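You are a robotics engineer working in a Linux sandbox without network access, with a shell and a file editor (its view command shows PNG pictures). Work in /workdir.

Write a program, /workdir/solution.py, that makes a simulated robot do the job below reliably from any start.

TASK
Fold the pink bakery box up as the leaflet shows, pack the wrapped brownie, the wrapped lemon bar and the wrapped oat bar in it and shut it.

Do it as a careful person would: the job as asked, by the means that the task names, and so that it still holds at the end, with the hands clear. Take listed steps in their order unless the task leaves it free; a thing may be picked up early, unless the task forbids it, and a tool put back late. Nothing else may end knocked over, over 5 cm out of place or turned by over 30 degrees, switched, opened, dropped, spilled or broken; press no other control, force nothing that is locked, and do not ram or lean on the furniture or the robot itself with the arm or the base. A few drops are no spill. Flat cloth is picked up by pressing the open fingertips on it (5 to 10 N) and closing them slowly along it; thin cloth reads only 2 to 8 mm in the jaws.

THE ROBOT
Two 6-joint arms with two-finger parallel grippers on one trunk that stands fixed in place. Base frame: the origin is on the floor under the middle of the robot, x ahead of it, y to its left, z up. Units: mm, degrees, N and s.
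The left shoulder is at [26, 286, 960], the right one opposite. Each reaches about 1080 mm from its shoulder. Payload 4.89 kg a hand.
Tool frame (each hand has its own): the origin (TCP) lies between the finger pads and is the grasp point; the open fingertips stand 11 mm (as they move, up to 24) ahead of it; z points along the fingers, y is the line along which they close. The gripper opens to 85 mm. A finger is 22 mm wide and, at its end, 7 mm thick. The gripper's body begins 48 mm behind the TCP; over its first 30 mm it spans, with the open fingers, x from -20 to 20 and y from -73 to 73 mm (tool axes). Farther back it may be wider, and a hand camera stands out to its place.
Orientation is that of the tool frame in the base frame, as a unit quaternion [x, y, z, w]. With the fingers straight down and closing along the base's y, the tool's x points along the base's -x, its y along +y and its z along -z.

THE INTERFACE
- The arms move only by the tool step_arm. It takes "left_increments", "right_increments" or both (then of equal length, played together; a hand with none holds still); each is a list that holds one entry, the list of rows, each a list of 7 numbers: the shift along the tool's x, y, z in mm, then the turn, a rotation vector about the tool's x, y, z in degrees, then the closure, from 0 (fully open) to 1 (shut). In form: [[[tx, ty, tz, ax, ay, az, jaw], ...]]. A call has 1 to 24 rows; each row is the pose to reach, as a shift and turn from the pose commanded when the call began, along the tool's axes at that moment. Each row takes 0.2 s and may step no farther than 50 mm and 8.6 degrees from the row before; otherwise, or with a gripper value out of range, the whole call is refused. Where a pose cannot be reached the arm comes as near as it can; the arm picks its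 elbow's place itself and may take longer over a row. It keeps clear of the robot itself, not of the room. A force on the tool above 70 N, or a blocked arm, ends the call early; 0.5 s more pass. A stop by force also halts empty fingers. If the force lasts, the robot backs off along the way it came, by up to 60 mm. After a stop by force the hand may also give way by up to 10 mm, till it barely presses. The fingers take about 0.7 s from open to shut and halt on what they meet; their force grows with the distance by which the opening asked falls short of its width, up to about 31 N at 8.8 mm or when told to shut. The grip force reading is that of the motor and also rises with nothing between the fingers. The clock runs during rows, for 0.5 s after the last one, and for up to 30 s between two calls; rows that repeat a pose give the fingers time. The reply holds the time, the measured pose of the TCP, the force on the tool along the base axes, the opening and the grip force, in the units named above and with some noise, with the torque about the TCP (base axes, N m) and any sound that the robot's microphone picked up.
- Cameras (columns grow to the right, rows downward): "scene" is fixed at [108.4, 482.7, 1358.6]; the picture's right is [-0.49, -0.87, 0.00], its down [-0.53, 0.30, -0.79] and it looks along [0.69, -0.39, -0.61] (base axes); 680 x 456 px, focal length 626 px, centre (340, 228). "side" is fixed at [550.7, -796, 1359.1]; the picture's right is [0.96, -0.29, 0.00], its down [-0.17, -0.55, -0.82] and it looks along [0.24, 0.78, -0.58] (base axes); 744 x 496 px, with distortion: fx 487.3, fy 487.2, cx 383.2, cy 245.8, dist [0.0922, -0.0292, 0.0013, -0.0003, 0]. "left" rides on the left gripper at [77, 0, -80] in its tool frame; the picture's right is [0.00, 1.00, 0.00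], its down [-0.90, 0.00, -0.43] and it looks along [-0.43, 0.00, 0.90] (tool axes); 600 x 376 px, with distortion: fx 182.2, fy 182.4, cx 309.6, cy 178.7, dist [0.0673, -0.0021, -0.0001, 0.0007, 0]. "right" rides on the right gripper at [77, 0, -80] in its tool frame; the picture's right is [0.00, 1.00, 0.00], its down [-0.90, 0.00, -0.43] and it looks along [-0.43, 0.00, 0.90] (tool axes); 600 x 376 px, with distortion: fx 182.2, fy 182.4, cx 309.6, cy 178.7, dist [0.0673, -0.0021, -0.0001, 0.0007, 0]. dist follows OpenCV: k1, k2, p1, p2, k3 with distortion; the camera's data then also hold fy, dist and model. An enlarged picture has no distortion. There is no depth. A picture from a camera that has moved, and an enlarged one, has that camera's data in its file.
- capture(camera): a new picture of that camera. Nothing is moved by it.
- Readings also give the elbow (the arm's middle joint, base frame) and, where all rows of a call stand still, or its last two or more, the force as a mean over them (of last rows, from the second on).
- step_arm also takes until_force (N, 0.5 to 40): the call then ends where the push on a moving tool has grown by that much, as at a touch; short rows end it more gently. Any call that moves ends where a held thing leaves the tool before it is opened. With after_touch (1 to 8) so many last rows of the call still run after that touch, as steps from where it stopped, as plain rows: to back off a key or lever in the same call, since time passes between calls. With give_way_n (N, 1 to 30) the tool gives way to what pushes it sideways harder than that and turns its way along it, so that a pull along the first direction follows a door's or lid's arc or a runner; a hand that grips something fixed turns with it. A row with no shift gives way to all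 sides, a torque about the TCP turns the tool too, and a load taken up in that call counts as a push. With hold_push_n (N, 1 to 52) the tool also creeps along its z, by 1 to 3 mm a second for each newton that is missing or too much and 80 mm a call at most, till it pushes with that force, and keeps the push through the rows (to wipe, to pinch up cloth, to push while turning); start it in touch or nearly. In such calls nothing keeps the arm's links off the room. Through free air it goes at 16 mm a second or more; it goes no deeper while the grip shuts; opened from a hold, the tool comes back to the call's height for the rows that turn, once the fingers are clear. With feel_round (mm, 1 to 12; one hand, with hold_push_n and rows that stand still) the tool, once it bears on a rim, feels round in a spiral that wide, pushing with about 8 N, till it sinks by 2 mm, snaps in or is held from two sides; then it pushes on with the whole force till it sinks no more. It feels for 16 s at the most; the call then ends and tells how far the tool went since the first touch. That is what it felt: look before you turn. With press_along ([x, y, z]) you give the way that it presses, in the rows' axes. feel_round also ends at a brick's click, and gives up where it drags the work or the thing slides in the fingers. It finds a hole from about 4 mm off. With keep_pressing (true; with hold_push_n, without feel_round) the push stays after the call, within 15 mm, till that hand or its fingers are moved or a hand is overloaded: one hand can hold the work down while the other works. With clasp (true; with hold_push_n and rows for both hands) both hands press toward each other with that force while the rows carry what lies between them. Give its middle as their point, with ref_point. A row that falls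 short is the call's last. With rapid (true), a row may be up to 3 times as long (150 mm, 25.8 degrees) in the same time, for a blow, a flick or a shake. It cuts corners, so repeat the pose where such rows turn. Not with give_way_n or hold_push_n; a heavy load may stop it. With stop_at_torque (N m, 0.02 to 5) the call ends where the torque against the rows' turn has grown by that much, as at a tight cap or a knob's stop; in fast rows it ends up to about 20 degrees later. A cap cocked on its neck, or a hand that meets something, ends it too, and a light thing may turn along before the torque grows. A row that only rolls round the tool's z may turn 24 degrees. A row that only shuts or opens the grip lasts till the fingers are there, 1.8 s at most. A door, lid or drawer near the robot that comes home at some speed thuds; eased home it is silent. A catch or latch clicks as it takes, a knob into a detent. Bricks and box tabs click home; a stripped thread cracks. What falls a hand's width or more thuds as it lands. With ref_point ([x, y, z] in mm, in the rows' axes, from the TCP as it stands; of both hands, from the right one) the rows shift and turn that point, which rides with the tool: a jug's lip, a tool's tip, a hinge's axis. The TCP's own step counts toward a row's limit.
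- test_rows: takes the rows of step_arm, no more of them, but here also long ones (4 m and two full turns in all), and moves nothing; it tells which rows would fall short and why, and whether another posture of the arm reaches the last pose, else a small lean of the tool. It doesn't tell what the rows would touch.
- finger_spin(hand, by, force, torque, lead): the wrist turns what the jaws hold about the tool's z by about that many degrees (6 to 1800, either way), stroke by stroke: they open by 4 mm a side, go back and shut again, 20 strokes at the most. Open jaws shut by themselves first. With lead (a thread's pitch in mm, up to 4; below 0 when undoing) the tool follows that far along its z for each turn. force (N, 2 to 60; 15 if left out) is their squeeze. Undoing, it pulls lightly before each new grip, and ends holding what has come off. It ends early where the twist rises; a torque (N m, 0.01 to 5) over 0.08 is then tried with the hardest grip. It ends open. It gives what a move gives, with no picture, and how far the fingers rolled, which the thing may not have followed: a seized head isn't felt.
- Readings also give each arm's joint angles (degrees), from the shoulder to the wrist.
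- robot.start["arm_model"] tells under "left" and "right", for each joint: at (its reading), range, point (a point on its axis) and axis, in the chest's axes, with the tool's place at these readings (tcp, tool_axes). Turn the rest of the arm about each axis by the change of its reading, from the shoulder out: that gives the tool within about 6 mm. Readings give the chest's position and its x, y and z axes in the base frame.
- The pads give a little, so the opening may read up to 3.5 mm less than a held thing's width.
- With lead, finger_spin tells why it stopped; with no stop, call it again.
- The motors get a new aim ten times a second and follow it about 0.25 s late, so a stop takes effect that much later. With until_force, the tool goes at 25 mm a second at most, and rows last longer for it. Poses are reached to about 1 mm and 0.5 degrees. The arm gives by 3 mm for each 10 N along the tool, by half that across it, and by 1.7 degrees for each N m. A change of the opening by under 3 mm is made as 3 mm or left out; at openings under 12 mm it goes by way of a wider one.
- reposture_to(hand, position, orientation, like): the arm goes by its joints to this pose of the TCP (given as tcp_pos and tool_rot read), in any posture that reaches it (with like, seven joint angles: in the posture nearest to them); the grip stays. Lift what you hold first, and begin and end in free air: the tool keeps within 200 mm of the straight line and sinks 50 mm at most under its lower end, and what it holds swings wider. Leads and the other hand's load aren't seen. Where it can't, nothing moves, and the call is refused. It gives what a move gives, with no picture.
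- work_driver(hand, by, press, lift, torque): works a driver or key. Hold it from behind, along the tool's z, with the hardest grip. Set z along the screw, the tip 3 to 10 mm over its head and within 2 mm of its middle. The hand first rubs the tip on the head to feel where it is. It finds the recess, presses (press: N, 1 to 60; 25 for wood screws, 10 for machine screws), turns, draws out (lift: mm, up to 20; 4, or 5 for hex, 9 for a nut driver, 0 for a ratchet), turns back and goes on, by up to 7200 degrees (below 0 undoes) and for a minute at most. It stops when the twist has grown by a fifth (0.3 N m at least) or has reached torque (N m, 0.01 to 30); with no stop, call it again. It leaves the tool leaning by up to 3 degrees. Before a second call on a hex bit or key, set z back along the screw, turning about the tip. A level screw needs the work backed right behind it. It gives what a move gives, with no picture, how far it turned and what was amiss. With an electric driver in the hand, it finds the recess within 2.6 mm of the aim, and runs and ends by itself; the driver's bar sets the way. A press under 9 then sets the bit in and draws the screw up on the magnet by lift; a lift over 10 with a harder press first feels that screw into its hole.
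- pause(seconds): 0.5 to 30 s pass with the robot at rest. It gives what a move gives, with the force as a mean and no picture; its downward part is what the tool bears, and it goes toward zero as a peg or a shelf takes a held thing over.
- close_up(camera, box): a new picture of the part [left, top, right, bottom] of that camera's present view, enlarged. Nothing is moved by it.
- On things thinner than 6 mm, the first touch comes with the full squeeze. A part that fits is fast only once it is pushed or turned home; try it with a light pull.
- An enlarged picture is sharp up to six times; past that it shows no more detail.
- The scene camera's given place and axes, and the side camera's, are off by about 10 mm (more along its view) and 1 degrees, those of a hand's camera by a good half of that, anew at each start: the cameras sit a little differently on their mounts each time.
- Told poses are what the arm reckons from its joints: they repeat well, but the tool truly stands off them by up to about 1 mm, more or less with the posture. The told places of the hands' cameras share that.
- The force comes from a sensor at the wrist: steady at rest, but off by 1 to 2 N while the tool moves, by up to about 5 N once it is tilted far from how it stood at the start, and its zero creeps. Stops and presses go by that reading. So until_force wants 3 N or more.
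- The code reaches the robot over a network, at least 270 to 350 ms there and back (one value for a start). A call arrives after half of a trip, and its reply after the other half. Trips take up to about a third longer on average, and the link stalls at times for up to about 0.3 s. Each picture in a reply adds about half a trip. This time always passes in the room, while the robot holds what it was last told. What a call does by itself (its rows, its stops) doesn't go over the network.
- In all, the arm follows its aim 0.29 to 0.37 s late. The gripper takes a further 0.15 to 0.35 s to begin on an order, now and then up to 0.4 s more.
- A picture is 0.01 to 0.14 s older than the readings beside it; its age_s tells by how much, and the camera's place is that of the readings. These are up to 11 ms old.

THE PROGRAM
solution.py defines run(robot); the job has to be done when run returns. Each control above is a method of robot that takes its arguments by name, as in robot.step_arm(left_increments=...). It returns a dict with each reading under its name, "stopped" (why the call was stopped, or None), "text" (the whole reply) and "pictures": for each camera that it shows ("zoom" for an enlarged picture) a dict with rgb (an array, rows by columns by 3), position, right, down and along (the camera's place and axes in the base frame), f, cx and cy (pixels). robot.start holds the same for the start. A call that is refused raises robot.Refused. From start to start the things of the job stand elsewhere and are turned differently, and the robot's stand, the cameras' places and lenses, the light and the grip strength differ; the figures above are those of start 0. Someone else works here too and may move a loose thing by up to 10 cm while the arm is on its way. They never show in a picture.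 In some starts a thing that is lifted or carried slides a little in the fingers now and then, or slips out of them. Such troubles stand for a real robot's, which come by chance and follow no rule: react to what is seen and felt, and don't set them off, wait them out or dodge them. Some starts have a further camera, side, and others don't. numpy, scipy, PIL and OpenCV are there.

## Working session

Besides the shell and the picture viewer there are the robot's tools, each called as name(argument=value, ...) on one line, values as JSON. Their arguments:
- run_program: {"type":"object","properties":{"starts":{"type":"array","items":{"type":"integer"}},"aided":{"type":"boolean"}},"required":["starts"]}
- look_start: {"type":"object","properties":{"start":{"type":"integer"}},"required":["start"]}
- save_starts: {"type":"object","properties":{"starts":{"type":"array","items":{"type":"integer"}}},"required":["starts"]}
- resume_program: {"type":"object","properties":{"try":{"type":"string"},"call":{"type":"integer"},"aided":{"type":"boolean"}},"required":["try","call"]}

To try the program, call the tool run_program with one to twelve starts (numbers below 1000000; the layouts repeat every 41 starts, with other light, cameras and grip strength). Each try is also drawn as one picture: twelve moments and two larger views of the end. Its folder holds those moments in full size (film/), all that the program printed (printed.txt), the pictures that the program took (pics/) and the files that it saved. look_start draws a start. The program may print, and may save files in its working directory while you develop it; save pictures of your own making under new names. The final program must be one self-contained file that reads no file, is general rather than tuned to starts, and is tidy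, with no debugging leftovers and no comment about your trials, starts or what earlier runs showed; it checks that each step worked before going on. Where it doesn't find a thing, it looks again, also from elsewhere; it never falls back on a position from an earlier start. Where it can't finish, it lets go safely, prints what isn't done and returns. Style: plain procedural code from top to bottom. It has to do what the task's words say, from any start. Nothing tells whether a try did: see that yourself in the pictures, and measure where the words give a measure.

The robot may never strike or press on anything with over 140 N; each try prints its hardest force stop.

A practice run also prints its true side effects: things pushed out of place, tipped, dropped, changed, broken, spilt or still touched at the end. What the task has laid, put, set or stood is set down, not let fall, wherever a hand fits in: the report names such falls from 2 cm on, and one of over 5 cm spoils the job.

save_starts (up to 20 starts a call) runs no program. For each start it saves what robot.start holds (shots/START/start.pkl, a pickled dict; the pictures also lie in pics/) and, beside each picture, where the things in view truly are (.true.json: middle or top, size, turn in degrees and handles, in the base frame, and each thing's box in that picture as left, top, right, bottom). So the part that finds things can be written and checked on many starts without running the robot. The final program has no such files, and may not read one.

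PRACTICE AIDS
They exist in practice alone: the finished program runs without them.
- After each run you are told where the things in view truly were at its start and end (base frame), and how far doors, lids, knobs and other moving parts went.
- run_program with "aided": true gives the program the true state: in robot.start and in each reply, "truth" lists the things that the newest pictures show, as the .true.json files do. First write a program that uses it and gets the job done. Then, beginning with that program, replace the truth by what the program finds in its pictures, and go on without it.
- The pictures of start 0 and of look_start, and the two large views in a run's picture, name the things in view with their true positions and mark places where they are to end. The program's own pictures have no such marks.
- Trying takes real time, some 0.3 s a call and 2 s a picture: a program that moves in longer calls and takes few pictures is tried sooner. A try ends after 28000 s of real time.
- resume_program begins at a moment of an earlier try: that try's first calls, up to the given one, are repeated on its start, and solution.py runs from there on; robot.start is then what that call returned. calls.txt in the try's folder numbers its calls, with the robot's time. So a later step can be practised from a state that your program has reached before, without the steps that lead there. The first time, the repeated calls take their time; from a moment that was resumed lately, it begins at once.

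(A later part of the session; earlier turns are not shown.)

run_program(starts=[253,254,255,256,257,258,259,260,261,262,263,264])

```text
start 253: the program ran to its end; ended at 1068 s after 399 calls; force stops 0; side effects: none; picture: runs/064_start253/film.png
truly, at the start (base frame, mm): pink bakery box middle [785.0, -33.0, 741.0], turned 165.0 degrees; wrapped brownie middle [757.0, -455.0, 749.0], turned 149.0 degrees; pink bakery box inside top [785.0, -34.0, 743.0], turned 165.0 degrees; wrapped lemon bar middle [1036.0, -387.0, 749.0], turned -22.0 degrees; wrapped oat bar middle [858.0, 234.0, 749.0], turned 22.0 degrees; pink bakery box right front ear middle [699.0, 106.0, 741.0], turned to -0.0 degrees (shut 90.0, open 0.0); pink bakery box right side middle [671.0, -3.0, 741.0], turned to -0.0 degrees (shut 90.0, open 0.0); pink bakery box wall top middle [821.0, 106.0, 741.0], turned to -0.0 degrees (shut 90.0, open 0.0); pink bakery box front wall middle [814.0, 77.0, 741.0], turned to -0.0 degrees (shut 90.0, open 0.0); pink bakery box inner wall middle [828.0, 134.0, 741.0], turned to -0.0 degrees (shut 90.0, open 0.0); pink bakery box right lid wing middle [625.0, -223.0, 741.0], turned to 0.0 degrees (shut 90.0, open 0.0); pink bakery box right back ear middle [643.0, -112.0, 741.0], turned to 0.0 degrees (shut 90.0, open 0.0); pink bakery box lid flap middle [704.0, -347.0, 741.0], turned to 0.0 degrees (shut 90.0, open 0.0); pink bakery box lid middle [730.0, -247.0, 741.0], turned to 0.0 degrees (shut 90.0, open 0.0); pink bakery box left front ear middle [928.0, 47.0, 741.0], turned to -0.0 degrees (shut 90.0, open 0.0); pink bakery box back wall middle [757.0, -142.0, 741.0], turned to -0.0 degrees (shut 90.0, open 0.0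)
truly, at the end (base frame, mm): pink bakery box middle [718.0, 83.0, 741.0], turned -179.0 degrees; wrapped brownie middle [719.0, 82.0, 752.0], turned -89.0 degrees; pink bakery box inside top [718.0, 81.0, 743.0], turned -179.0 degrees; wrapped lemon bar middle [775.0, 85.0, 752.0], turned 91.0 degrees; wrapped oat bar middle [663.0, 79.0, 752.0], turned -90.0 degrees; pink bakery box lid middle [718.0, 76.0, 792.0], turned to 93.9 degrees (shut 90.0, open 0.0); pink bakery box wall top middle [717.0, 166.0, 794.0], turned to 93.1 degrees (shut 90.0, open 0.0); pink bakery box left lid wing middle [803.0, 80.0, 771.0], turned to 94.1 degrees (shut 90.0, open 0.0); pink bakery box left side middle [809.0, 84.0, 768.0], turned to 89.7 degrees (shut 90.0, open 0.0); pink bakery box lid flap middle [717.0, 158.0, 768.0], turned to 85.9 degrees (shut 90.0, open 0.0); pink bakery box inner wall middle [717.0, 162.0, 768.0], turned to 86.1 degrees (shut 90.0, open 0.0); pink bakery box back wall middle [719.0, -5.0, 768.0], turned to 87.7 degrees (shut 90.0, open 0.0); pink bakery box front wall middle [716.0, 170.0, 768.0], turned to 89.5 degrees (shut 90.0, open 0.0); pink bakery box left back ear middle [781.0, 0.0, 768.0], turned to 89.5 degrees (shut 90.0, open 0.0); pink bakery box right lid wing middle [632.0, 77.0, 771.0], turned to 93.6 degrees (shut 90.0, open 0.0); pink bakery box left front ear middle [779.0, 167.0, 768.0], turned to 89.6 degrees (shut 90.0, open 0.0)
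truly, parts that move: pink bakery box right front ear turns from 90 (shut) to 0 (open) degrees: -0 at the start, -27.9 to 146.5 on the way, 89.6 at the end; pink bakery box right side turns from 90 (shut) to 0 (open) degrees: -0 at the start, -1.8 to 146.7 on the way, 89.7 at the end; pink bakery box wall top turns from 90 (shut) to 0 (open) degrees: -0 at the start, -0 to 95.1 on the way, 93.1 at the end; pink bakery box front wall turns from 90 (shut) to 0 (open) degrees: -0 at the start, -0 to 90.9 on the way, 89.5 at the end; pink bakery box inner wall turns from 90 (shut) to 0 (open) degrees: -0 at the start, -0.8 to 116 on the way, 86.1 at the end; pink bakery box right lid wing turns from 90 (shut) to 0 (open) degrees: 0 at the start, -0.1 to 158.3 on the way, 93.6 at the end; pink bakery box right back ear turns from 90 (shut) to 0 (open) degrees: 0 at the start, -27.9 to 144 on the way, 89.5 at the end; pink bakery box lid flap turns from 90 (shut) to 0 (open) degrees: 0 at the start, 0 to 100.2 on the way, 85.9 at the end
The box is folded, packed and shut.

start 254: the program ran to its end; ended at 1011 s after 364 calls; force stops 0; side effects: none; picture: runs/064_start254/film.png
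truly, at the start (base frame, mm): pink bakery box middle [749.0, -199.0, 741.0], turned -9.0 degrees; wrapped brownie middle [904.0, -454.0, 749.0], turned -164.0 degrees; pink bakery box inside top [749.0, -197.0, 743.0], turned -9.0 degrees; wrapped lemon bar middle [643.0, -467.0, 749.0], turned 144.0 degrees; wrapped oat bar middle [768.0, 283.0, 749.0], turned -114.0 degrees; pink bakery box left lid wing middle [678.0, 40.0, 741.0], turned to 0.0 degrees (shut 90.0, open 0.0); pink bakery box left back ear middle [650.0, -69.0, 741.0], turned to 0.0 degrees (shut 90.0, open 0.0); pink bakery box lid middle [784.0, 19.0, 741.0], turned to 0.0 degrees (shut 90.0, open 0.0); pink bakery box back wall middle [767.0, -87.0, 741.0], turned to -0.0 degrees (shut 90.0, open 0.0); pink bakery box lid flap middle [801.0, 122.0, 741.0], turned to 0.0 degrees (shut 90.0, open 0.0); pink bakery box left side middle [632.0, -180.0, 741.0], turned to 0.0 degrees (shut 90.0, open 0.0); pink bakery box right lid wing middle [891.0, 6.0, 741.0], turned to 0.0 degrees (shut 90.0, open 0.0); pink bakery box left front ear middle [614.0, -291.0, 741.0], turned to -0.0 degrees (shut 90.0, open 0.0); pink bakery box right back ear middle [883.0, -107.0, 741.0], turned to 0.0 degrees (shut 90.0, open 0.0); pink bakery box inner wall middle [721.0, -369.0, 741.0], turned to -0.0 degrees (shut 90.0, open 0.0); pink bakery box wall top middle [726.0, -340.0, 741.0], turned to -0.0 degrees (shut 90.0, open 0.0)
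truly, at the end (base frame, mm): pink bakery box middle [715.0, -116.0, 741.0], turned 0.0 degrees; wrapped brownie middle [773.0, -115.0, 752.0], turned -90.0 degrees; pink bakery box inside top [715.0, -114.0, 743.0], turned 0.0 degrees; wrapped lemon bar middle [660.0, -114.0, 752.0], turned -88.0 degrees; wrapped oat bar middle [717.0, -114.0, 752.0], turned 91.0 degrees; pink bakery box lid middle [715.0, -109.0, 792.0], turned to 93.8 degrees (shut 90.0, open 0.0); pink bakery box back wall middle [714.0, -28.0, 768.0], turned to 87.7 degrees (shut 90.0, open 0.0); pink bakery box right back ear middle [777.0, -32.0, 768.0], turned to 89.5 degrees (shut 90.0, open 0.0); pink bakery box right lid wing middle [800.0, -111.0, 772.0], turned to 94.9 degrees (shut 90.0, open 0.0); pink bakery box wall top middle [715.0, -199.0, 794.0], turned to 93.5 degrees (shut 90.0, open 0.0); pink bakery box right side middle [806.0, -115.0, 768.0], turned to 89.8 degrees (shut 90.0, open 0.0); pink bakery box left back ear middle [652.0, -33.0, 768.0], turned to 89.5 degrees (shut 90.0, open 0.0); pink bakery box left lid wing middle [629.0, -112.0, 772.0], turned to 93.8 degrees (shut 90.0, open 0.0); pink bakery box left side middle [623.0, -116.0, 768.0], turned to 89.7 degrees (shut 90.0, open 0.0); pink bakery box lid flap middle [715.0, -191.0, 768.0], turned to 86.0 degrees (shut 90.0, open 0.0); pink bakery box inner wall middle [715.0, -195.0, 768.0], turned to 85.7 degrees (shut 90.0, open 0.0)
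truly, parts that move: pink bakery box left lid wing turns from 90 (shut) to 0 (open) degrees: 0 at the start, 0 to 158 on the way, 93.8 at the end; pink bakery box left back ear turns from 90 (shut) to 0 (open) degrees: 0 at the start, -27.9 to 146.3 on the way, 89.5 at the end; pink bakery box lid turns from 90 (shut) to 0 (open) degrees: 0 at the start, -1 to 93.8 on the way, 93.8 at the end; pink bakery box back wall turns from 90 (shut) to 0 (open) degrees: -0 at the start, -0.9 to 90.5 on the way, 87.7 at the end; pink bakery box lid flap turns from 90 (shut) to 0 (open) degrees: 0 at the start, 0 to 100.9 on the way, 86 at the end; pink bakery box left side turns from 90 (shut) to 0 (open) degrees: 0 at the start, 0 to 146.8 on the way, 89.7 at the end; pink bakery box right lid wing turns from 90 (shut) to 0 (open) degrees: 0 at the start, 0 to 160.1 on the way, 94.9 at the end; pink bakery box left front ear turns from 90 (shut) to 0 (open) degrees: -0 at the start, -27.9 to 147 on the way, 89.6 at the end
The box is folded, packed and shut.

start 255: the program ran to its end; ended at 1087 s after 403 calls; force stops 0; side effects: none; picture: runs/064_start255/film.png
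truly, at the start (base frame, mm): pink bakery box middle [840.0, -107.0, 741.0], turned 165.0 degrees; wrapped brownie middle [641.0, -441.0, 749.0], turned 75.0 degrees; pink bakery box inside top [840.0, -108.0, 743.0], turned 165.0 degrees; wrapped lemon bar middle [884.0, -519.0, 749.0], turned -136.0 degrees; wrapped oat bar middle [697.0, 299.0, 749.0], turned 121.0 degrees; pink bakery box lid flap middle [756.0, -421.0, 741.0], turned to 0.0 degrees (shut 90.0, open 0.0); pink bakery box right lid wing middle [678.0, -296.0, 741.0], turned to 0.0 degrees (shut 90.0, open 0.0); pink bakery box lid middle [783.0, -321.0, 741.0], turned to 0.0 degrees (shut 90.0, open 0.0); pink bakery box right front ear middle [755.0, 32.0, 741.0], turned to -0.0 degrees (shut 90.0, open 0.0); pink bakery box right side middle [726.0, -76.0, 741.0], turned to 0.0 degrees (shut 90.0, open 0.0); pink bakery box right back ear middle [697.0, -185.0, 741.0], turned to 0.0 degrees (shut 90.0, open 0.0); pink bakery box left lid wing middle [886.0, -352.0, 741.0], turned to 0.0 degrees (shut 90.0, open 0.0); pink bakery box back wall middle [811.0, -216.0, 741.0], turned to -0.0 degrees (shut 90.0, open 0.0)
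truly, at the end (base frame, mm): pink bakery box middle [701.0, 102.0, 741.0], turned -179.0 degrees; wrapped brownie middle [760.0, 102.0, 752.0], turned 92.0 degrees; pink bakery box inside top [701.0, 100.0, 743.0], turned -179.0 degrees; wrapped lemon bar middle [703.0, 102.0, 752.0], turned -89.0 degrees; wrapped oat bar middle [646.0, 102.0, 752.0], turned 92.0 degrees; pink bakery box lid middle [701.0, 95.0, 792.0], turned to 94.1 degrees (shut 90.0, open 0.0); pink bakery box back wall middle [702.0, 14.0, 768.0], turned to 87.7 degrees (shut 90.0, open 0.0); pink bakery box left back ear middle [764.0, 20.0, 768.0], turned to 89.5 degrees (shut 90.0, open 0.0); pink bakery box left lid wing middle [786.0, 99.0, 771.0], turned to 94.1 degrees (shut 90.0, open 0.0); pink bakery box wall top middle [699.0, 185.0, 794.0], turned to 92.1 degrees (shut 90.0, open 0.0); pink bakery box left side middle [792.0, 103.0, 768.0], turned to 89.6 degrees (shut 90.0, open 0.0); pink bakery box right back ear middle [640.0, 17.0, 768.0], turned to 89.5 degrees (shut 90.0, open 0.0); pink bakery box right lid wing middle [615.0, 96.0, 771.0], turned to 94.4 degrees (shut 90.0, open 0.0); pink bakery box right side middle [609.0, 100.0, 768.0], turned to 89.6 degrees (shut 90.0, open 0.0); pink bakery box lid flap middle [699.0, 177.0, 767.0], turned to 85.7 degrees (shut 90.0, open 0.0); pink bakery box inner wall middle [699.0, 182.0, 768.0], turned to 87.2 degrees (shut 90.0, open 0.0)
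truly, parts that move: pink bakery box lid flap turns from 90 (shut) to 0 (open) degrees: 0 at the start, 0 to 100.1 on the way, 85.7 at the end; pink bakery box right lid wing turns from 90 (shut) to 0 (open) degrees: 0 at the start, 0 to 159.8 on the way, 94.4 at the end; pink bakery box lid turns from 90 (shut) to 0 (open) degrees: 0 at the start, -0.9 to 94.1 on the way, 94.1 at the end; pink bakery box right front ear turns from 90 (shut) to 0 (open) degrees: -0 at the start, -27.9 to 144.8 on the way, 89.6 at the end; pink bakery box right side turns from 90 (shut) to 0 (open) degrees: 0 at the start, 0 to 146.3 on the way, 89.6 at the end; pink bakery box right back ear turns from 90 (shut) to 0 (open) degrees: 0 at the start, -27.9 to 144.5 on the way, 89.5 at the end; pink bakery box left lid wing turns from 90 (shut) to 0 (open) degrees: 0 at the start, 0 to 159.2 on the way, 94.1 at the end; pink bakery box back wall turns from 90 (shut) to 0 (open) degrees: -0 at the start, -1.3 to 90.5 on the way, 87.7 at the end
The box is folded, packed and shut.

start 256: the program ran to its end; ended at 1016 s after 385 calls; force stops 0; side effects: none; picture: runs/064_start256/film.png
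truly, at the start (base frame, mm): pink bakery box middle [773.0, -70.0, 741.0], turned 25.0 degrees; wrapped brownie middle [739.0, -384.0, 749.0], turned -125.0 degrees; pink bakery box inside top [772.0, -68.0, 743.0], turned 25.0 degrees; wrapped lemon bar middle [944.0, -369.0, 749.0], turned -60.0 degrees; wrapped oat bar middle [737.0, 347.0, 749.0], turned 26.0 degrees; pink bakery box left lid wing middle [580.0, 87.0, 741.0], turned to 0.0 degrees (shut 90.0, open 0.0); pink bakery box lid flap middle [635.0, 224.0, 741.0], turned to 0.0 degrees (shut 90.0, open 0.0); pink bakery box lid middle [679.0, 130.0, 741.0], turned to -0.0 degrees (shut 90.0, open 0.0); pink bakery box left back ear middle [618.0, -19.0, 741.0], turned to 0.0 degrees (shut 90.0, open 0.0); pink bakery box back wall middle [725.0, 32.0, 741.0], turned to -0.0 degrees (shut 90.0, open 0.0); pink bakery box right lid wing middle [775.0, 179.0, 741.0], turned to 0.0 degrees (shut 90.0, open 0.0); pink bakery box left side middle [666.0, -120.0, 741.0], turned to 0.0 degrees (shut 90.0, open 0.0); pink bakery box right back ear middle [832.0, 82.0, 741.0], turned to 0.0 degrees (shut 90.0, open 0.0); pink bakery box left front ear middle [714.0, -222.0, 741.0], turned to -0.0 degrees (shut 90.0, open 0.0)
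truly, at the end (base frame, mm): pink bakery box middle [715.0, -108.0, 741.0], turned 1.0 degrees; wrapped brownie middle [661.0, -110.0, 752.0], turned -89.0 degrees; pink bakery box inside top [715.0, -106.0, 743.0], turned 1.0 degrees; wrapped lemon bar middle [773.0, -105.0, 752.0], turned 91.0 degrees; wrapped oat bar middle [717.0, -109.0, 752.0], turned -89.0 degrees; pink bakery box lid middle [715.0, -101.0, 792.0], turned to 94.0 degrees (shut 90.0, open 0.0); pink bakery box back wall middle [713.0, -21.0, 768.0], turned to 87.7 degrees (shut 90.0, open 0.0); pink bakery box right back ear middle [776.0, -24.0, 768.0], turned to 89.5 degrees (shut 90.0, open 0.0); pink bakery box right lid wing middle [800.0, -103.0, 771.0], turned to 95.4 degrees (shut 90.0, open 0.0); pink bakery box wall top middle [716.0, -192.0, 794.0], turned to 92.3 degrees (shut 90.0, open 0.0); pink bakery box right side middle [807.0, -107.0, 768.0], turned to 89.6 degrees (shut 90.0, open 0.0); pink bakery box left back ear middle [651.0, -26.0, 768.0], turned to 89.5 degrees (shut 90.0, open 0.0); pink bakery box left lid wing middle [630.0, -105.0, 771.0], turned to 94.9 degrees (shut 90.0, open 0.0); pink bakery box left side middle [623.0, -110.0, 768.0], turned to 89.6 degrees (shut 90.0, open 0.0); pink bakery box lid flap middle [716.0, -183.0, 768.0], turned to 85.8 degrees (shut 90.0, open 0.0); pink bakery box inner wall middle [716.0, -188.0, 768.0], turned to 86.9 degrees (shut 90.0, open 0.0)
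truly, parts that move: pink bakery box left lid wing turns from 90 (shut) to 0 (open) degrees: 0 at the start, 0 to 159.8 on the way, 94.9 at the end; pink bakery box lid flap turns from 90 (shut) to 0 (open) degrees: 0 at the start, 0 to 101.9 on the way, 85.8 at the end; pink bakery box lid turns from 90 (shut) to 0 (open) degrees: -0 at the start, -1 to 94 on the way, 94 at the end; pink bakery box left back ear turns from 90 (shut) to 0 (open) degrees: 0 at the start, -27.9 to 144.9 on the way, 89.5 at the end; pink bakery box back wall turns from 90 (shut) to 0 (open) degrees: -0 at the start, -1.3 to 90.5 on the way, 87.7 at the end; pink bakery box right lid wing turns from 90 (shut) to 0 (open) degrees: 0 at the start, 0 to 160.8 on the way, 95.4 at the end; pink bakery box left side turns from 90 (shut) to 0 (open) degrees: 0 at the start, 0 to 146.5 on the way, 89.6 at the end; pink bakery box right back ear turns from 90 (shut) to 0 (open) degrees: 0 at the start, -20 to 145 on the way, 89.5 at the end
The box is folded, packed and shut.

start 257: the program ran to its end; ended at 1036 s after 370 calls; force stops 0; side effects: none; picture: runs/064_start257/film.png
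truly, at the start (base frame, mm): pink bakery box middle [838.0, -84.0, 741.0], turned 38.0 degrees; wrapped brownie middle [934.0, -440.0, 749.0], turned 149.0 degrees; pink bakery box inside top [837.0, -83.0, 743.0], turned 38.0 degrees; wrapped lemon bar middle [610.0, -397.0, 749.0], turned 120.0 degrees; wrapped oat bar middle [939.0, 160.0, 749.0], turned 17.0 degrees; pink bakery box left lid wing middle [615.0, 27.0, 741.0], turned to 0.0 degrees (shut 90.0, open 0.0); pink bakery box lid flap middle [638.0, 172.0, 741.0], turned to 0.0 degrees (shut 90.0, open 0.0); pink bakery box lid middle [702.0, 90.0, 741.0], turned to 0.0 degrees (shut 90.0, open 0.0); pink bakery box left back ear middle [676.0, -68.0, 741.0], turned to 0.0 degrees (shut 90.0, open 0.0); pink bakery box back wall middle [768.0, 5.0, 741.0], turned to -0.0 degrees (shut 90.0, open 0.0); pink bakery box right lid wing middle [784.0, 159.0, 741.0], turned to 0.0 degrees (shut 90.0, open 0.0); pink bakery box left side middle [745.0, -157.0, 741.0], turned to 0.0 degrees (shut 90.0, open 0.0); pink bakery box right back ear middle [861.0, 77.0, 741.0], turned to 0.0 degrees (shut 90.0, open 0.0); pink bakery box left front ear middle [814.0, -245.0, 741.0], turned to -0.0 degrees (shut 90.0, open 0.0)
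truly, at the end (base frame, mm): pink bakery box middle [704.0, -107.0, 741.0], turned -2.0 degrees; wrapped brownie middle [763.0, -108.0, 752.0], turned -92.0 degrees; pink bakery box inside top [704.0, -106.0, 743.0], turned -2.0 degrees; wrapped lemon bar middle [650.0, -106.0, 752.0], turned -90.0 degrees; wrapped oat bar middle [706.0, -107.0, 752.0], turned -92.0 degrees; pink bakery box lid middle [705.0, -100.0, 792.0], turned to 94.2 degrees (shut 90.0, open 0.0); pink bakery box back wall middle [707.0, -20.0, 768.0], turned to 87.8 degrees (shut 90.0, open 0.0); pink bakery box right back ear middle [769.0, -26.0, 768.0], turned to 89.5 degrees (shut 90.0, open 0.0); pink bakery box left back ear middle [645.0, -22.0, 768.0], turned to 89.5 degrees (shut 90.0, open 0.0); pink bakery box right lid wing middle [789.0, -106.0, 771.0], turned to 95.7 degrees (shut 90.0, open 0.0); pink bakery box right side middle [796.0, -110.0, 768.0], turned to 89.6 degrees (shut 90.0, open 0.0); pink bakery box left lid wing middle [620.0, -100.0, 771.0], turned to 95.4 degrees (shut 90.0, open 0.0); pink bakery box left side middle [613.0, -104.0, 768.0], turned to 89.7 degrees (shut 90.0, open 0.0); pink bakery box wall top middle [702.0, -191.0, 794.0], turned to 93.0 degrees (shut 90.0, open 0.0); pink bakery box lid flap middle [702.0, -183.0, 767.0], turned to 85.5 degrees (shut 90.0, open 0.0); pink bakery box inner wall middle [702.0, -187.0, 768.0], turned to 86.3 degrees (shut 90.0, open 0.0)
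truly, parts that move: pink bakery box left lid wing turns from 90 (shut) to 0 (open) degrees: 0 at the start, 0 to 160.7 on the way, 95.4 at the end; pink bakery box lid flap turns from 90 (shut) to 0 (open) degrees: 0 at the start, 0 to 100.8 on the way, 85.5 at the end; pink bakery box lid turns from 90 (shut) to 0 (open) degrees: 0 at the start, -0.8 to 94.2 on the way, 94.2 at the end; pink bakery box left back ear turns from 90 (shut) to 0 (open) degrees: 0 at the start, -27.9 to 146.1 on the way, 89.5 at the end; pink bakery box back wall turns from 90 (shut) to 0 (open) degrees: -0 at the start, -1.6 to 90.5 on the way, 87.8 at the end; pink bakery box right lid wing turns from 90 (shut) to 0 (open) degrees: 0 at the start, 0 to 161.3 on the way, 95.7 at the end; pink bakery box left side turns from 90 (shut) to 0 (open) degrees: 0 at the start, 0 to 146.6 on the way, 89.7 at the end; pink bakery box right back ear turns from 90 (shut) to 0 (open) degrees: 0 at the start, -23.2 to 144.3 on the way, 89.5 at the end
The box is folded, packed and shut.

start 258: the program ran to its end; ended at 937 s after 354 calls; force stops 0; side effects: none; picture: runs/064_start258/film.png
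truly, at the start (base frame, mm): pink bakery box middle [778.0, -126.0, 741.0], turned 17.0 degrees; wrapped brownie middle [710.0, -490.0, 749.0], turned -121.0 degrees; pink bakery box inside top [778.0, -125.0, 743.0], turned 17.0 degrees; wrapped lemon bar middle [963.0, -353.0, 749.0], turned -37.0 degrees; wrapped oat bar middle [694.0, 325.0, 749.0], turned -61.0 degrees; pink bakery box lid flap middle [682.0, 184.0, 741.0], turned to 0.0 degrees (shut 90.0, open 0.0); pink bakery box lid middle [713.0, 85.0, 741.0], turned to 0.0 degrees (shut 90.0, open 0.0); pink bakery box left lid wing middle [609.0, 57.0, 741.0], turned to 0.0 degrees (shut 90.0, open 0.0); pink bakery box right lid wing middle [815.0, 120.0, 741.0], turned to 0.0 degrees (shut 90.0, open 0.0); pink bakery box left front ear middle [699.0, -269.0, 741.0], turned to -0.0 degrees (shut 90.0, open 0.0); pink bakery box back wall middle [745.0, -18.0, 741.0], turned to -0.0 degrees (shut 90.0, open 0.0); pink bakery box left side middle [666.0, -161.0, 741.0], turned to 0.0 degrees (shut 90.0, open 0.0); pink bakery box left back ear middle [632.0, -54.0, 741.0], turned to 0.0 degrees (shut 90.0, open 0.0); pink bakery box right back ear middle [858.0, 16.0, 741.0], turned to 0.0 degrees (shut 90.0, open 0.0); pink bakery box inner wall middle [830.0, -291.0, 741.0], turned to -0.0 degrees (shut 90.0, open 0.0); pink bakery box wall top middle [821.0, -263.0, 741.0], turned to -0.0 degrees (shut 90.0, open 0.0)
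truly, at the end (base frame, mm): pink bakery box middle [713.0, -112.0, 741.0], turned 2.0 degrees; wrapped brownie middle [769.0, -108.0, 752.0], turned -90.0 degrees; pink bakery box inside top [713.0, -110.0, 743.0], turned 2.0 degrees; wrapped lemon bar middle [656.0, -113.0, 752.0], turned 92.0 degrees; wrapped oat bar middle [712.0, -110.0, 752.0], turned -88.0 degrees; pink bakery box lid middle [712.0, -105.0, 793.0], turned to 93.6 degrees (shut 90.0, open 0.0); pink bakery box back wall middle [710.0, -24.0, 768.0], turned to 87.7 degrees (shut 90.0, open 0.0); pink bakery box right back ear middle [773.0, -26.0, 768.0], turned to 89.5 degrees (shut 90.0, open 0.0); pink bakery box right lid wing middle [798.0, -105.0, 772.0], turned to 95.3 degrees (shut 90.0, open 0.0); pink bakery box wall top middle [715.0, -195.0, 794.0], turned to 92.8 degrees (shut 90.0, open 0.0); pink bakery box right side middle [804.0, -109.0, 768.0], turned to 89.6 degrees (shut 90.0, open 0.0); pink bakery box left back ear middle [648.0, -30.0, 768.0], turned to 89.5 degrees (shut 90.0, open 0.0); pink bakery box left lid wing middle [627.0, -110.0, 772.0], turned to 94.4 degrees (shut 90.0, open 0.0); pink bakery box left side middle [621.0, -114.0, 768.0], turned to 89.7 degrees (shut 90.0, open 0.0); pink bakery box lid flap middle [715.0, -187.0, 769.0], turned to 86.2 degrees (shut 90.0, open 0.0); pink bakery box inner wall middle [715.0, -191.0, 768.0], turned to 86.4 degrees (shut 90.0, open 0.0)
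truly, parts that move: pink bakery box lid flap turns from 90 (shut) to 0 (open) degrees: 0 at the start, 0 to 103.5 on the way, 86.2 at the end; pink bakery box lid turns from 90 (shut) to 0 (open) degrees: 0 at the start, -0.8 to 93.6 on the way, 93.6 at the end; pink bakery box left lid wing turns from 90 (shut) to 0 (open) degrees: 0 at the start, 0 to 158.5 on the way, 94.4 at the end; pink bakery box right lid wing turns from 90 (shut) to 0 (open) degrees: 0 at the start, 0 to 160.1 on the way, 95.3 at the end; pink bakery box left front ear turns from 90 (shut) to 0 (open) degrees: -0 at the start, -27.9 to 146.2 on the way, 89.6 at the end; pink bakery box back wall turns from 90 (shut) to 0 (open) degrees: -0 at the start, -1.4 to 90.5 on the way, 87.7 at the end; pink bakery box left side turns from 90 (shut) to 0 (open) degrees: 0 at the start, 0 to 146.6 on the way, 89.7 at the end; pink bakery box left back ear turns from 90 (shut) to 0 (open) degrees: 0 at the start, -27.9 to 146.1 on the way, 89.5 at the end
The box is folded, packed and shut.

start 259: the program ran to its end; ended at 1041 s after 382 calls; force stops 0; side effects: none; picture: runs/064_start259/film.png
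truly, at the start (base frame, mm): pink bakery box middle [699.0, 151.0, 741.0], turned -165.0 degrees; wrapped brownie middle [757.0, -249.0, 749.0], turned 22.0 degrees; pink bakery box inside top [700.0, 150.0, 743.0], turned -165.0 degrees; wrapped lemon bar middle [814.0, -401.0, 749.0], turned -65.0 degrees; wrapped oat bar middle [605.0, 435.0, 749.0], turned -115.0 degrees; pink bakery box right front ear middle [556.0, 229.0, 741.0], turned to -0.0 degrees (shut 90.0, open 0.0); pink bakery box lid flap middle [785.0, -162.0, 741.0], turned to 0.0 degrees (shut 90.0, open 0.0); pink bakery box right lid wing middle [655.0, -94.0, 741.0], turned to 0.0 degrees (shut 90.0, open 0.0); pink bakery box right side middle [585.0, 120.0, 741.0], turned to 0.0 degrees (shut 90.0, open 0.0); pink bakery box front wall middle [669.0, 261.0, 741.0], turned to -0.0 degrees (shut 90.0, open 0.0); pink bakery box wall top middle [662.0, 290.0, 741.0], turned to -0.0 degrees (shut 90.0, open 0.0); pink bakery box inner wall middle [654.0, 318.0, 741.0], turned to -0.0 degrees (shut 90.0, open 0.0); pink bakery box lid middle [757.0, -62.0, 741.0], turned to 0.0 degrees (shut 90.0, open 0.0); pink bakery box right back ear middle [615.0, 12.0, 741.0], turned to 0.0 degrees (shut 90.0, open 0.0); pink bakery box back wall middle [729.0, 42.0, 741.0], turned to -0.0 degrees (shut 90.0, open 0.0); pink bakery box left front ear middle [784.0, 291.0, 741.0], turned to -0.0 degrees (shut 90.0, open 0.0)
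truly, at the end (base frame, mm): pink bakery box middle [712.0, 102.0, 741.0], turned -179.0 degrees; wrapped brownie middle [767.0, 101.0, 752.0], turned 90.0 degrees; pink bakery box inside top [712.0, 100.0, 743.0], turned -179.0 degrees; wrapped lemon bar middle [712.0, 103.0, 752.0], turned 91.0 degrees; wrapped oat bar middle [656.0, 97.0, 752.0], turned 90.0 degrees; pink bakery box lid middle [712.0, 95.0, 792.0], turned to 93.7 degrees (shut 90.0, open 0.0); pink bakery box back wall middle [713.0, 14.0, 768.0], turned to 87.7 degrees (shut 90.0, open 0.0); pink bakery box left back ear middle [775.0, 19.0, 768.0], turned to 89.5 degrees (shut 90.0, open 0.0); pink bakery box left lid wing middle [797.0, 99.0, 772.0], turned to 94.5 degrees (shut 90.0, open 0.0); pink bakery box wall top middle [711.0, 185.0, 794.0], turned to 92.5 degrees (shut 90.0, open 0.0); pink bakery box left side middle [803.0, 103.0, 768.0], turned to 89.6 degrees (shut 90.0, open 0.0); pink bakery box right back ear middle [650.0, 18.0, 768.0], turned to 89.5 degrees (shut 90.0, open 0.0); pink bakery box right lid wing middle [626.0, 97.0, 772.0], turned to 94.2 degrees (shut 90.0, open 0.0); pink bakery box right side middle [620.0, 101.0, 768.0], turned to 89.6 degrees (shut 90.0, open 0.0); pink bakery box lid flap middle [711.0, 177.0, 768.0], turned to 86.1 degrees (shut 90.0, open 0.0); pink bakery box inner wall middle [711.0, 182.0, 768.0], turned to 86.7 degrees (shut 90.0, open 0.0)
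truly, parts that move: pink bakery box right front ear turns from 90 (shut) to 0 (open) degrees: -0 at the start, -27.4 to 147.3 on the way, 89.6 at the end; pink bakery box lid flap turns from 90 (shut) to 0 (open) degrees: 0 at the start, 0 to 98.4 on the way, 86.1 at the end; pink bakery box right lid wing turns from 90 (shut) to 0 (open) degrees: 0 at the start, 0 to 159.2 on the way, 94.2 at the end; pink bakery box right side turns from 90 (shut) to 0 (open) degrees: 0 at the start, 0 to 146.1 on the way, 89.6 at the end; pink bakery box front wall turns from 90 (shut) to 0 (open) degrees: -0 at the start, -0 to 90.8 on the way, 89.5 at the end; pink bakery box wall top turns from 90 (shut) to 0 (open) degrees: -0 at the start, -0 to 95.1 on the way, 92.5 at the end; pink bakery box inner wall turns from 90 (shut) to 0 (open) degrees: -0 at the start, -0 to 119.3 on the way, 86.7 at the end; pink bakery box lid turns from 90 (shut) to 0 (open) degrees: 0 at the start, -1 to 93.7 on the way, 93.7 at the end
The box is folded, packed and shut.

start 260: the program ran to its end; ended at 994 s after 366 calls; force stops 0; side effects: none; picture: runs/064_start260/film.png
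truly, at the start (base frame, mm): pink bakery box middle [758.0, -124.0, 741.0], turned 4.0 degrees; wrapped brownie middle [796.0, -481.0, 749.0], turned -5.0 degrees; pink bakery box inside top [758.0, -122.0, 743.0], turned 4.0 degrees; wrapped lemon bar middle [932.0, -378.0, 749.0], turned 97.0 degrees; wrapped oat bar middle [790.0, 288.0, 749.0], turned 134.0 degrees; pink bakery box left lid wing middle [633.0, 92.0, 741.0], turned to 0.0 degrees (shut 90.0, open 0.0); pink bakery box lid flap middle [733.0, 200.0, 741.0], turned to 0.0 degrees (shut 90.0, open 0.0); pink bakery box lid middle [741.0, 97.0, 741.0], turned to 0.0 degrees (shut 90.0, open 0.0); pink bakery box left back ear middle [632.0, -21.0, 741.0], turned to 0.0 degrees (shut 90.0, open 0.0); pink bakery box back wall middle [749.0, -11.0, 741.0], turned to -0.0 degrees (shut 90.0, open 0.0); pink bakery box right lid wing middle [848.0, 109.0, 741.0], turned to 0.0 degrees (shut 90.0, open 0.0); pink bakery box left front ear middle [649.0, -245.0, 741.0], turned to -0.0 degrees (shut 90.0, open 0.0); pink bakery box right back ear middle [867.0, -2.0, 741.0], turned to 0.0 degrees (shut 90.0, open 0.0); pink bakery box left side middle [640.0, -133.0, 741.0], turned to 0.0 degrees (shut 90.0, open 0.0); pink bakery box inner wall middle [772.0, -296.0, 741.0], turned to -0.0 degrees (shut 90.0, open 0.0); pink bakery box wall top middle [770.0, -267.0, 741.0], turned to -0.0 degrees (shut 90.0, open 0.0)
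truly, at the end (base frame, mm): pink bakery box middle [704.0, -105.0, 741.0], turned 0.0 degrees; wrapped brownie middle [761.0, -103.0, 752.0], turned 90.0 degrees; pink bakery box inside top [704.0, -103.0, 743.0], turned 0.0 degrees; wrapped lemon bar middle [649.0, -99.0, 752.0], turned -90.0 degrees; wrapped oat bar middle [705.0, -104.0, 752.0], turned 90.0 degrees; pink bakery box lid middle [704.0, -98.0, 791.0], turned to 94.4 degrees (shut 90.0, open 0.0); pink bakery box wall top middle [704.0, -188.0, 794.0], turned to 93.0 degrees (shut 90.0, open 0.0); pink bakery box right lid wing middle [789.0, -100.0, 771.0], turned to 95.1 degrees (shut 90.0, open 0.0); pink bakery box right side middle [795.0, -105.0, 768.0], turned to 89.7 degrees (shut 90.0, open 0.0); pink bakery box inner wall middle [704.0, -185.0, 768.0], turned to 86.3 degrees (shut 90.0, open 0.0); pink bakery box lid flap middle [704.0, -180.0, 766.0], turned to 85.3 degrees (shut 90.0, open 0.0); pink bakery box back wall middle [703.0, -17.0, 768.0], turned to 87.8 degrees (shut 90.0, open 0.0); pink bakery box front wall middle [704.0, -192.0, 768.0], turned to 89.5 degrees (shut 90.0, open 0.0); pink bakery box right back ear middle [766.0, -21.0, 768.0], turned to 89.5 degrees (shut 90.0, open 0.0); pink bakery box right front ear middle [766.0, -188.0, 768.0], turned to 89.6 degrees (shut 90.0, open 0.0); pink bakery box left lid wing middle [618.0, -101.0, 771.0], turned to 93.1 degrees (shut 90.0, open 0.0)
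truly, parts that move: pink bakery box left lid wing turns from 90 (shut) to 0 (open) degrees: 0 at the start, 0 to 157.4 on the way, 93.1 at the end; pink bakery box lid flap turns from 90 (shut) to 0 (open) degrees: 0 at the start, 0 to 100.5 on the way, 85.3 at the end; pink bakery box lid turns from 90 (shut) to 0 (open) degrees: 0 at the start, -1.1 to 94.4 on the way, 94.4 at the end; pink bakery box left back ear turns from 90 (shut) to 0 (open) degrees: 0 at the start, -27.9 to 144.8 on the way, 89.5 at the end; pink bakery box back wall turns from 90 (shut) to 0 (open) degrees: -0 at the start, -1.7 to 90.5 on the way, 87.8 at the end; pink bakery box right lid wing turns from 90 (shut) to 0 (open) degrees: 0 at the start, 0 to 160.8 on the way, 95.1 at the end; pink bakery box left front ear turns from 90 (shut) to 0 (open) degrees: -0 at the start, -27.9 to 147.4 on the way, 89.6 at the end; pink bakery box right back ear turns from 90 (shut) to 0 (open) degrees: 0 at the start, -19.5 to 148.8 on the way, 89.5 at the end
The box is folded, packed and shut.

start 261: the program ran to its end; ended at 1100 s after 400 calls; force stops 0; side effects: none; picture: runs/064_start261/film.png
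truly, at the start (base frame, mm): pink bakery box middle [755.0, -74.0, 741.0], turned 16.0 degrees; wrapped brownie middle [596.0, -274.0, 749.0], turned 97.0 degrees; pink bakery box inside top [754.0, -73.0, 743.0], turned 16.0 degrees; wrapped lemon bar middle [862.0, -400.0, 749.0], turned -5.0 degrees; wrapped oat bar middle [658.0, 455.0, 749.0], turned -129.0 degrees; pink bakery box left lid wing middle [590.0, 112.0, 741.0], turned to 0.0 degrees (shut 90.0, open 0.0); pink bakery box left front ear middle [672.0, -215.0, 741.0], turned to -0.0 degrees (shut 90.0, open 0.0); pink bakery box lid flap middle [666.0, 238.0, 741.0], turned to 0.0 degrees (shut 90.0, open 0.0); pink bakery box lid middle [694.0, 138.0, 741.0], turned to 0.0 degrees (shut 90.0, open 0.0); pink bakery box left side middle [641.0, -107.0, 741.0], turned to 0.0 degrees (shut 90.0, open 0.0); pink bakery box left back ear middle [610.0, 2.0, 741.0], turned to 0.0 degrees (shut 90.0, open 0.0); pink bakery box front wall middle [786.0, -183.0, 741.0], turned to -0.0 degrees (shut 90.0, open 0.0); pink bakery box wall top middle [794.0, -212.0, 741.0], turned to -0.0 degrees (shut 90.0, open 0.0); pink bakery box back wall middle [724.0, 35.0, 741.0], turned to -0.0 degrees (shut 90.0, open 0.0); pink bakery box inner wall middle [802.0, -240.0, 741.0], turned to -0.0 degrees (shut 90.0, open 0.0); pink bakery box right lid wing middle [797.0, 171.0, 741.0], turned to 0.0 degrees (shut 90.0, open 0.0)
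truly, at the end (base frame, mm): pink bakery box middle [712.0, -105.0, 741.0], turned 0.0 degrees; wrapped brownie middle [657.0, -102.0, 752.0], turned -90.0 degrees; pink bakery box inside top [712.0, -103.0, 743.0], turned 0.0 degrees; wrapped lemon bar middle [770.0, -102.0, 752.0], turned 90.0 degrees; wrapped oat bar middle [714.0, -106.0, 752.0], turned 90.0 degrees; pink bakery box lid middle [712.0, -98.0, 791.0], turned to 94.4 degrees (shut 90.0, open 0.0); pink bakery box back wall middle [712.0, -17.0, 768.0], turned to 87.8 degrees (shut 90.0, open 0.0); pink bakery box right back ear middle [774.0, -21.0, 768.0], turned to 89.5 degrees (shut 90.0, open 0.0); pink bakery box right lid wing middle [797.0, -100.0, 771.0], turned to 94.7 degrees (shut 90.0, open 0.0); pink bakery box wall top middle [712.0, -188.0, 794.0], turned to 92.8 degrees (shut 90.0, open 0.0); pink bakery box right side middle [804.0, -105.0, 768.0], turned to 89.7 degrees (shut 90.0, open 0.0); pink bakery box left back ear middle [650.0, -21.0, 768.0], turned to 89.5 degrees (shut 90.0, open 0.0); pink bakery box left lid wing middle [627.0, -100.0, 771.0], turned to 94.9 degrees (shut 90.0, open 0.0); pink bakery box left side middle [620.0, -105.0, 768.0], turned to 89.6 degrees (shut 90.0, open 0.0); pink bakery box lid flap middle [712.0, -180.0, 766.0], turned to 85.4 degrees (shut 90.0, open 0.0); pink bakery box inner wall middle [712.0, -184.0, 768.0], turned to 86.4 degrees (shut 90.0, open 0.0)
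truly, parts that move: pink bakery box left lid wing turns from 90 (shut) to 0 (open) degrees: 0 at the start, 0 to 159.5 on the way, 94.9 at the end; pink bakery box left front ear turns from 90 (shut) to 0 (open) degrees: -0 at the start, -27.9 to 145.4 on the way, 89.6 at the end; pink bakery box lid flap turns from 90 (shut) to 0 (open) degrees: 0 at the start, 0 to 100.1 on the way, 85.4 at the end; pink bakery box lid turns from 90 (shut) to 0 (open) degrees: 0 at the start, -1 to 94.4 on the way, 94.4 at the end; pink bakery box left side turns from 90 (shut) to 0 (open) degrees: 0 at the start, 0 to 146.6 on the way, 89.6 at the end; pink bakery box left back ear turns from 90 (shut) to 0 (open) degrees: 0 at the start, -27.9 to 145.9 on the way, 89.5 at the end; pink bakery box front wall turns from 90 (shut) to 0 (open) degrees: -0 at the start, -0 to 90.9 on the way, 89.5 at the end; pink bakery box wall top turns from 90 (shut) to 0 (open) degrees: -0 at the start, -0 to 95.1 on the way, 92.8 at the end
a bar slipped out of the fingers.
The box is folded, packed and shut.

start 262: the program ran to its end; ended at 954 s after 342 calls; force stops 0; side effects: none; picture: runs/064_start262/film.png
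truly, at the start (base frame, mm): pink bakery box middle [782.0, -11.0, 741.0], turned -29.0 degrees; wrapped brownie middle [706.0, -427.0, 749.0], turned -84.0 degrees; pink bakery box inside top [783.0, -10.0, 743.0], turned -29.0 degrees; wrapped lemon bar middle [842.0, -437.0, 749.0], turned -72.0 degrees; wrapped oat bar middle [673.0, 353.0, 749.0], turned 29.0 degrees; pink bakery box left back ear middle [735.0, 145.0, 741.0], turned to 0.0 degrees (shut 90.0, open 0.0); pink bakery box left side middle [679.0, 47.0, 741.0], turned to 0.0 degrees (shut 90.0, open 0.0); pink bakery box left lid wing middle [799.0, 237.0, 741.0], turned to 0.0 degrees (shut 90.0, open 0.0); pink bakery box left front ear middle [624.0, -52.0, 741.0], turned to -0.0 degrees (shut 90.0, open 0.0); pink bakery box back wall middle [838.0, 87.0, 741.0], turned to -0.0 degrees (shut 90.0, open 0.0); pink bakery box lid middle [891.0, 181.0, 741.0], turned to 0.0 degrees (shut 90.0, open 0.0); pink bakery box inner wall middle [698.0, -162.0, 741.0], turned to -0.0 degrees (shut 90.0, open 0.0); pink bakery box front wall middle [727.0, -110.0, 741.0], turned to -0.0 degrees (shut 90.0, open 0.0); pink bakery box wall top middle [712.0, -136.0, 741.0], turned to -0.0 degrees (shut 90.0, open 0.0); pink bakery box lid flap middle [942.0, 271.0, 741.0], turned to 0.0 degrees (shut 90.0, open 0.0)
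truly, at the end (base frame, mm): pink bakery box middle [700.0, -91.0, 741.0], turned -4.0 degrees; wrapped brownie middle [645.0, -86.0, 752.0], turned 86.0 degrees; pink bakery box inside top [701.0, -89.0, 743.0], turned -4.0 degrees; wrapped lemon bar middle [758.0, -93.0, 752.0], turned 86.0 degrees; wrapped oat bar middle [701.0, -95.0, 752.0], turned -94.0 degrees; pink bakery box lid middle [701.0, -84.0, 791.0], turned to 94.5 degrees (shut 90.0, open 0.0); pink bakery box back wall middle [706.0, -3.0, 768.0], turned to 87.8 degrees (shut 90.0, open 0.0); pink bakery box right back ear middle [768.0, -12.0, 768.0], turned to 89.5 degrees (shut 90.0, open 0.0); pink bakery box right lid wing middle [786.0, -92.0, 771.0], turned to 94.3 degrees (shut 90.0, open 0.0); pink bakery box wall top middle [695.0, -174.0, 794.0], turned to 92.5 degrees (shut 90.0, open 0.0); pink bakery box left back ear middle [644.0, -3.0, 768.0], turned to 89.5 degrees (shut 90.0, open 0.0); pink bakery box right side middle [792.0, -97.0, 768.0], turned to 89.7 degrees (shut 90.0, open 0.0); pink bakery box left lid wing middle [615.0, -81.0, 771.0], turned to 93.0 degrees (shut 90.0, open 0.0); pink bakery box left side middle [609.0, -85.0, 768.0], turned to 89.7 degrees (shut 90.0, open 0.0); pink bakery box lid flap middle [695.0, -166.0, 766.0], turned to 85.3 degrees (shut 90.0, open 0.0); pink bakery box inner wall middle [695.0, -170.0, 768.0], turned to 86.8 degrees (shut 90.0, open 0.0)
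truly, parts that move: pink bakery box left back ear turns from 90 (shut) to 0 (open) degrees: 0 at the start, -23.9 to 144.9 on the way, 89.5 at the end; pink bakery box left side turns from 90 (shut) to 0 (open) degrees: 0 at the start, 0 to 144.8 on the way, 89.7 at the end; pink bakery box left lid wing turns from 90 (shut) to 0 (open) degrees: 0 at the start, 0 to 157.4 on the way, 93 at the end; pink bakery box left front ear turns from 90 (shut) to 0 (open) degrees: -0 at the start, -23.9 to 145.2 on the way, 89.6 at the end; pink bakery box back wall turns from 90 (shut) to 0 (open) degrees: -0 at the start, -0.9 to 90.5 on the way, 87.8 at the end; pink bakery box lid turns from 90 (shut) to 0 (open) degrees: 0 at the start, -0.9 to 94.5 on the way, 94.5 at the end; pink bakery box inner wall turns from 90 (shut) to 0 (open) degrees: -0 at the start, -0 to 121.2 on the way, 86.8 at the end; pink bakery box front wall turns from 90 (shut) to 0 (open) degrees: -0 at the start, -0.1 to 90.9 on the way, 89.5 at the end
The box is folded, packed and shut.

start 263: the program ran to its end; ended at 1067 s after 392 calls; force stops 0; side effects: none; picture: runs/064_start263/film.png
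truly, at the start (base frame, mm): pink bakery box middle [789.0, -154.0, 741.0], turned -20.0 degrees; wrapped brownie middle [739.0, -523.0, 749.0], turned -2.0 degrees; pink bakery box inside top [790.0, -152.0, 743.0], turned -20.0 degrees; wrapped lemon bar middle [939.0, -396.0, 749.0], turned -82.0 degrees; wrapped oat bar middle [774.0, 294.0, 749.0], turned 85.0 degrees; pink bakery box left back ear middle [718.0, -7.0, 741.0], turned to 0.0 degrees (shut 90.0, open 0.0); pink bakery box left lid wing middle [767.0, 94.0, 741.0], turned to 0.0 degrees (shut 90.0, open 0.0); pink bakery box left side middle [679.0, -113.0, 741.0], turned to 0.0 degrees (shut 90.0, open 0.0); pink bakery box inner wall middle [729.0, -316.0, 741.0], turned to -0.0 degrees (shut 90.0, open 0.0); pink bakery box back wall middle [829.0, -48.0, 741.0], turned to -0.0 degrees (shut 90.0, open 0.0); pink bakery box lid middle [867.0, 53.0, 741.0], turned to 0.0 degrees (shut 90.0, open 0.0); pink bakery box left front ear middle [640.0, -218.0, 741.0], turned to -0.0 degrees (shut 90.0, open 0.0); pink bakery box wall top middle [740.0, -288.0, 741.0], turned to -0.0 degrees (shut 90.0, open 0.0); pink bakery box front wall middle [750.0, -260.0, 741.0], turned to -0.0 degrees (shut 90.0, open 0.0); pink bakery box lid flap middle [903.0, 150.0, 741.0], turned to 0.0 degrees (shut 90.0, open 0.0)
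truly, at the end (base frame, mm): pink bakery box middle [709.0, -107.0, 741.0], turned -2.0 degrees; wrapped brownie middle [767.0, -106.0, 752.0], turned 88.0 degrees; pink bakery box inside top [709.0, -105.0, 743.0], turned -2.0 degrees; wrapped lemon bar middle [655.0, -104.0, 752.0], turned 88.0 degrees; wrapped oat bar middle [711.0, -105.0, 752.0], turned -92.0 degrees; pink bakery box lid middle [709.0, -100.0, 791.0], turned to 94.5 degrees (shut 90.0, open 0.0); pink bakery box back wall middle [713.0, -19.0, 768.0], turned to 87.8 degrees (shut 90.0, open 0.0); pink bakery box right back ear middle [775.0, -26.0, 768.0], turned to 89.5 degrees (shut 90.0, open 0.0); pink bakery box right lid wing middle [794.0, -106.0, 770.0], turned to 94.3 degrees (shut 90.0, open 0.0); pink bakery box wall top middle [705.0, -190.0, 794.0], turned to 92.9 degrees (shut 90.0, open 0.0); pink bakery box right side middle [800.0, -111.0, 768.0], turned to 89.7 degrees (shut 90.0, open 0.0); pink bakery box left back ear middle [650.0, -21.0, 768.0], turned to 89.5 degrees (shut 90.0, open 0.0); pink bakery box left lid wing middle [624.0, -99.0, 770.0], turned to 94.3 degrees (shut 90.0, open 0.0); pink bakery box left side middle [617.0, -103.0, 768.0], turned to 89.7 degrees (shut 90.0, open 0.0); pink bakery box lid flap middle [706.0, -182.0, 766.0], turned to 85.2 degrees (shut 90.0, open 0.0); pink bakery box inner wall middle [706.0, -186.0, 768.0], turned to 86.4 degrees (shut 90.0, open 0.0)
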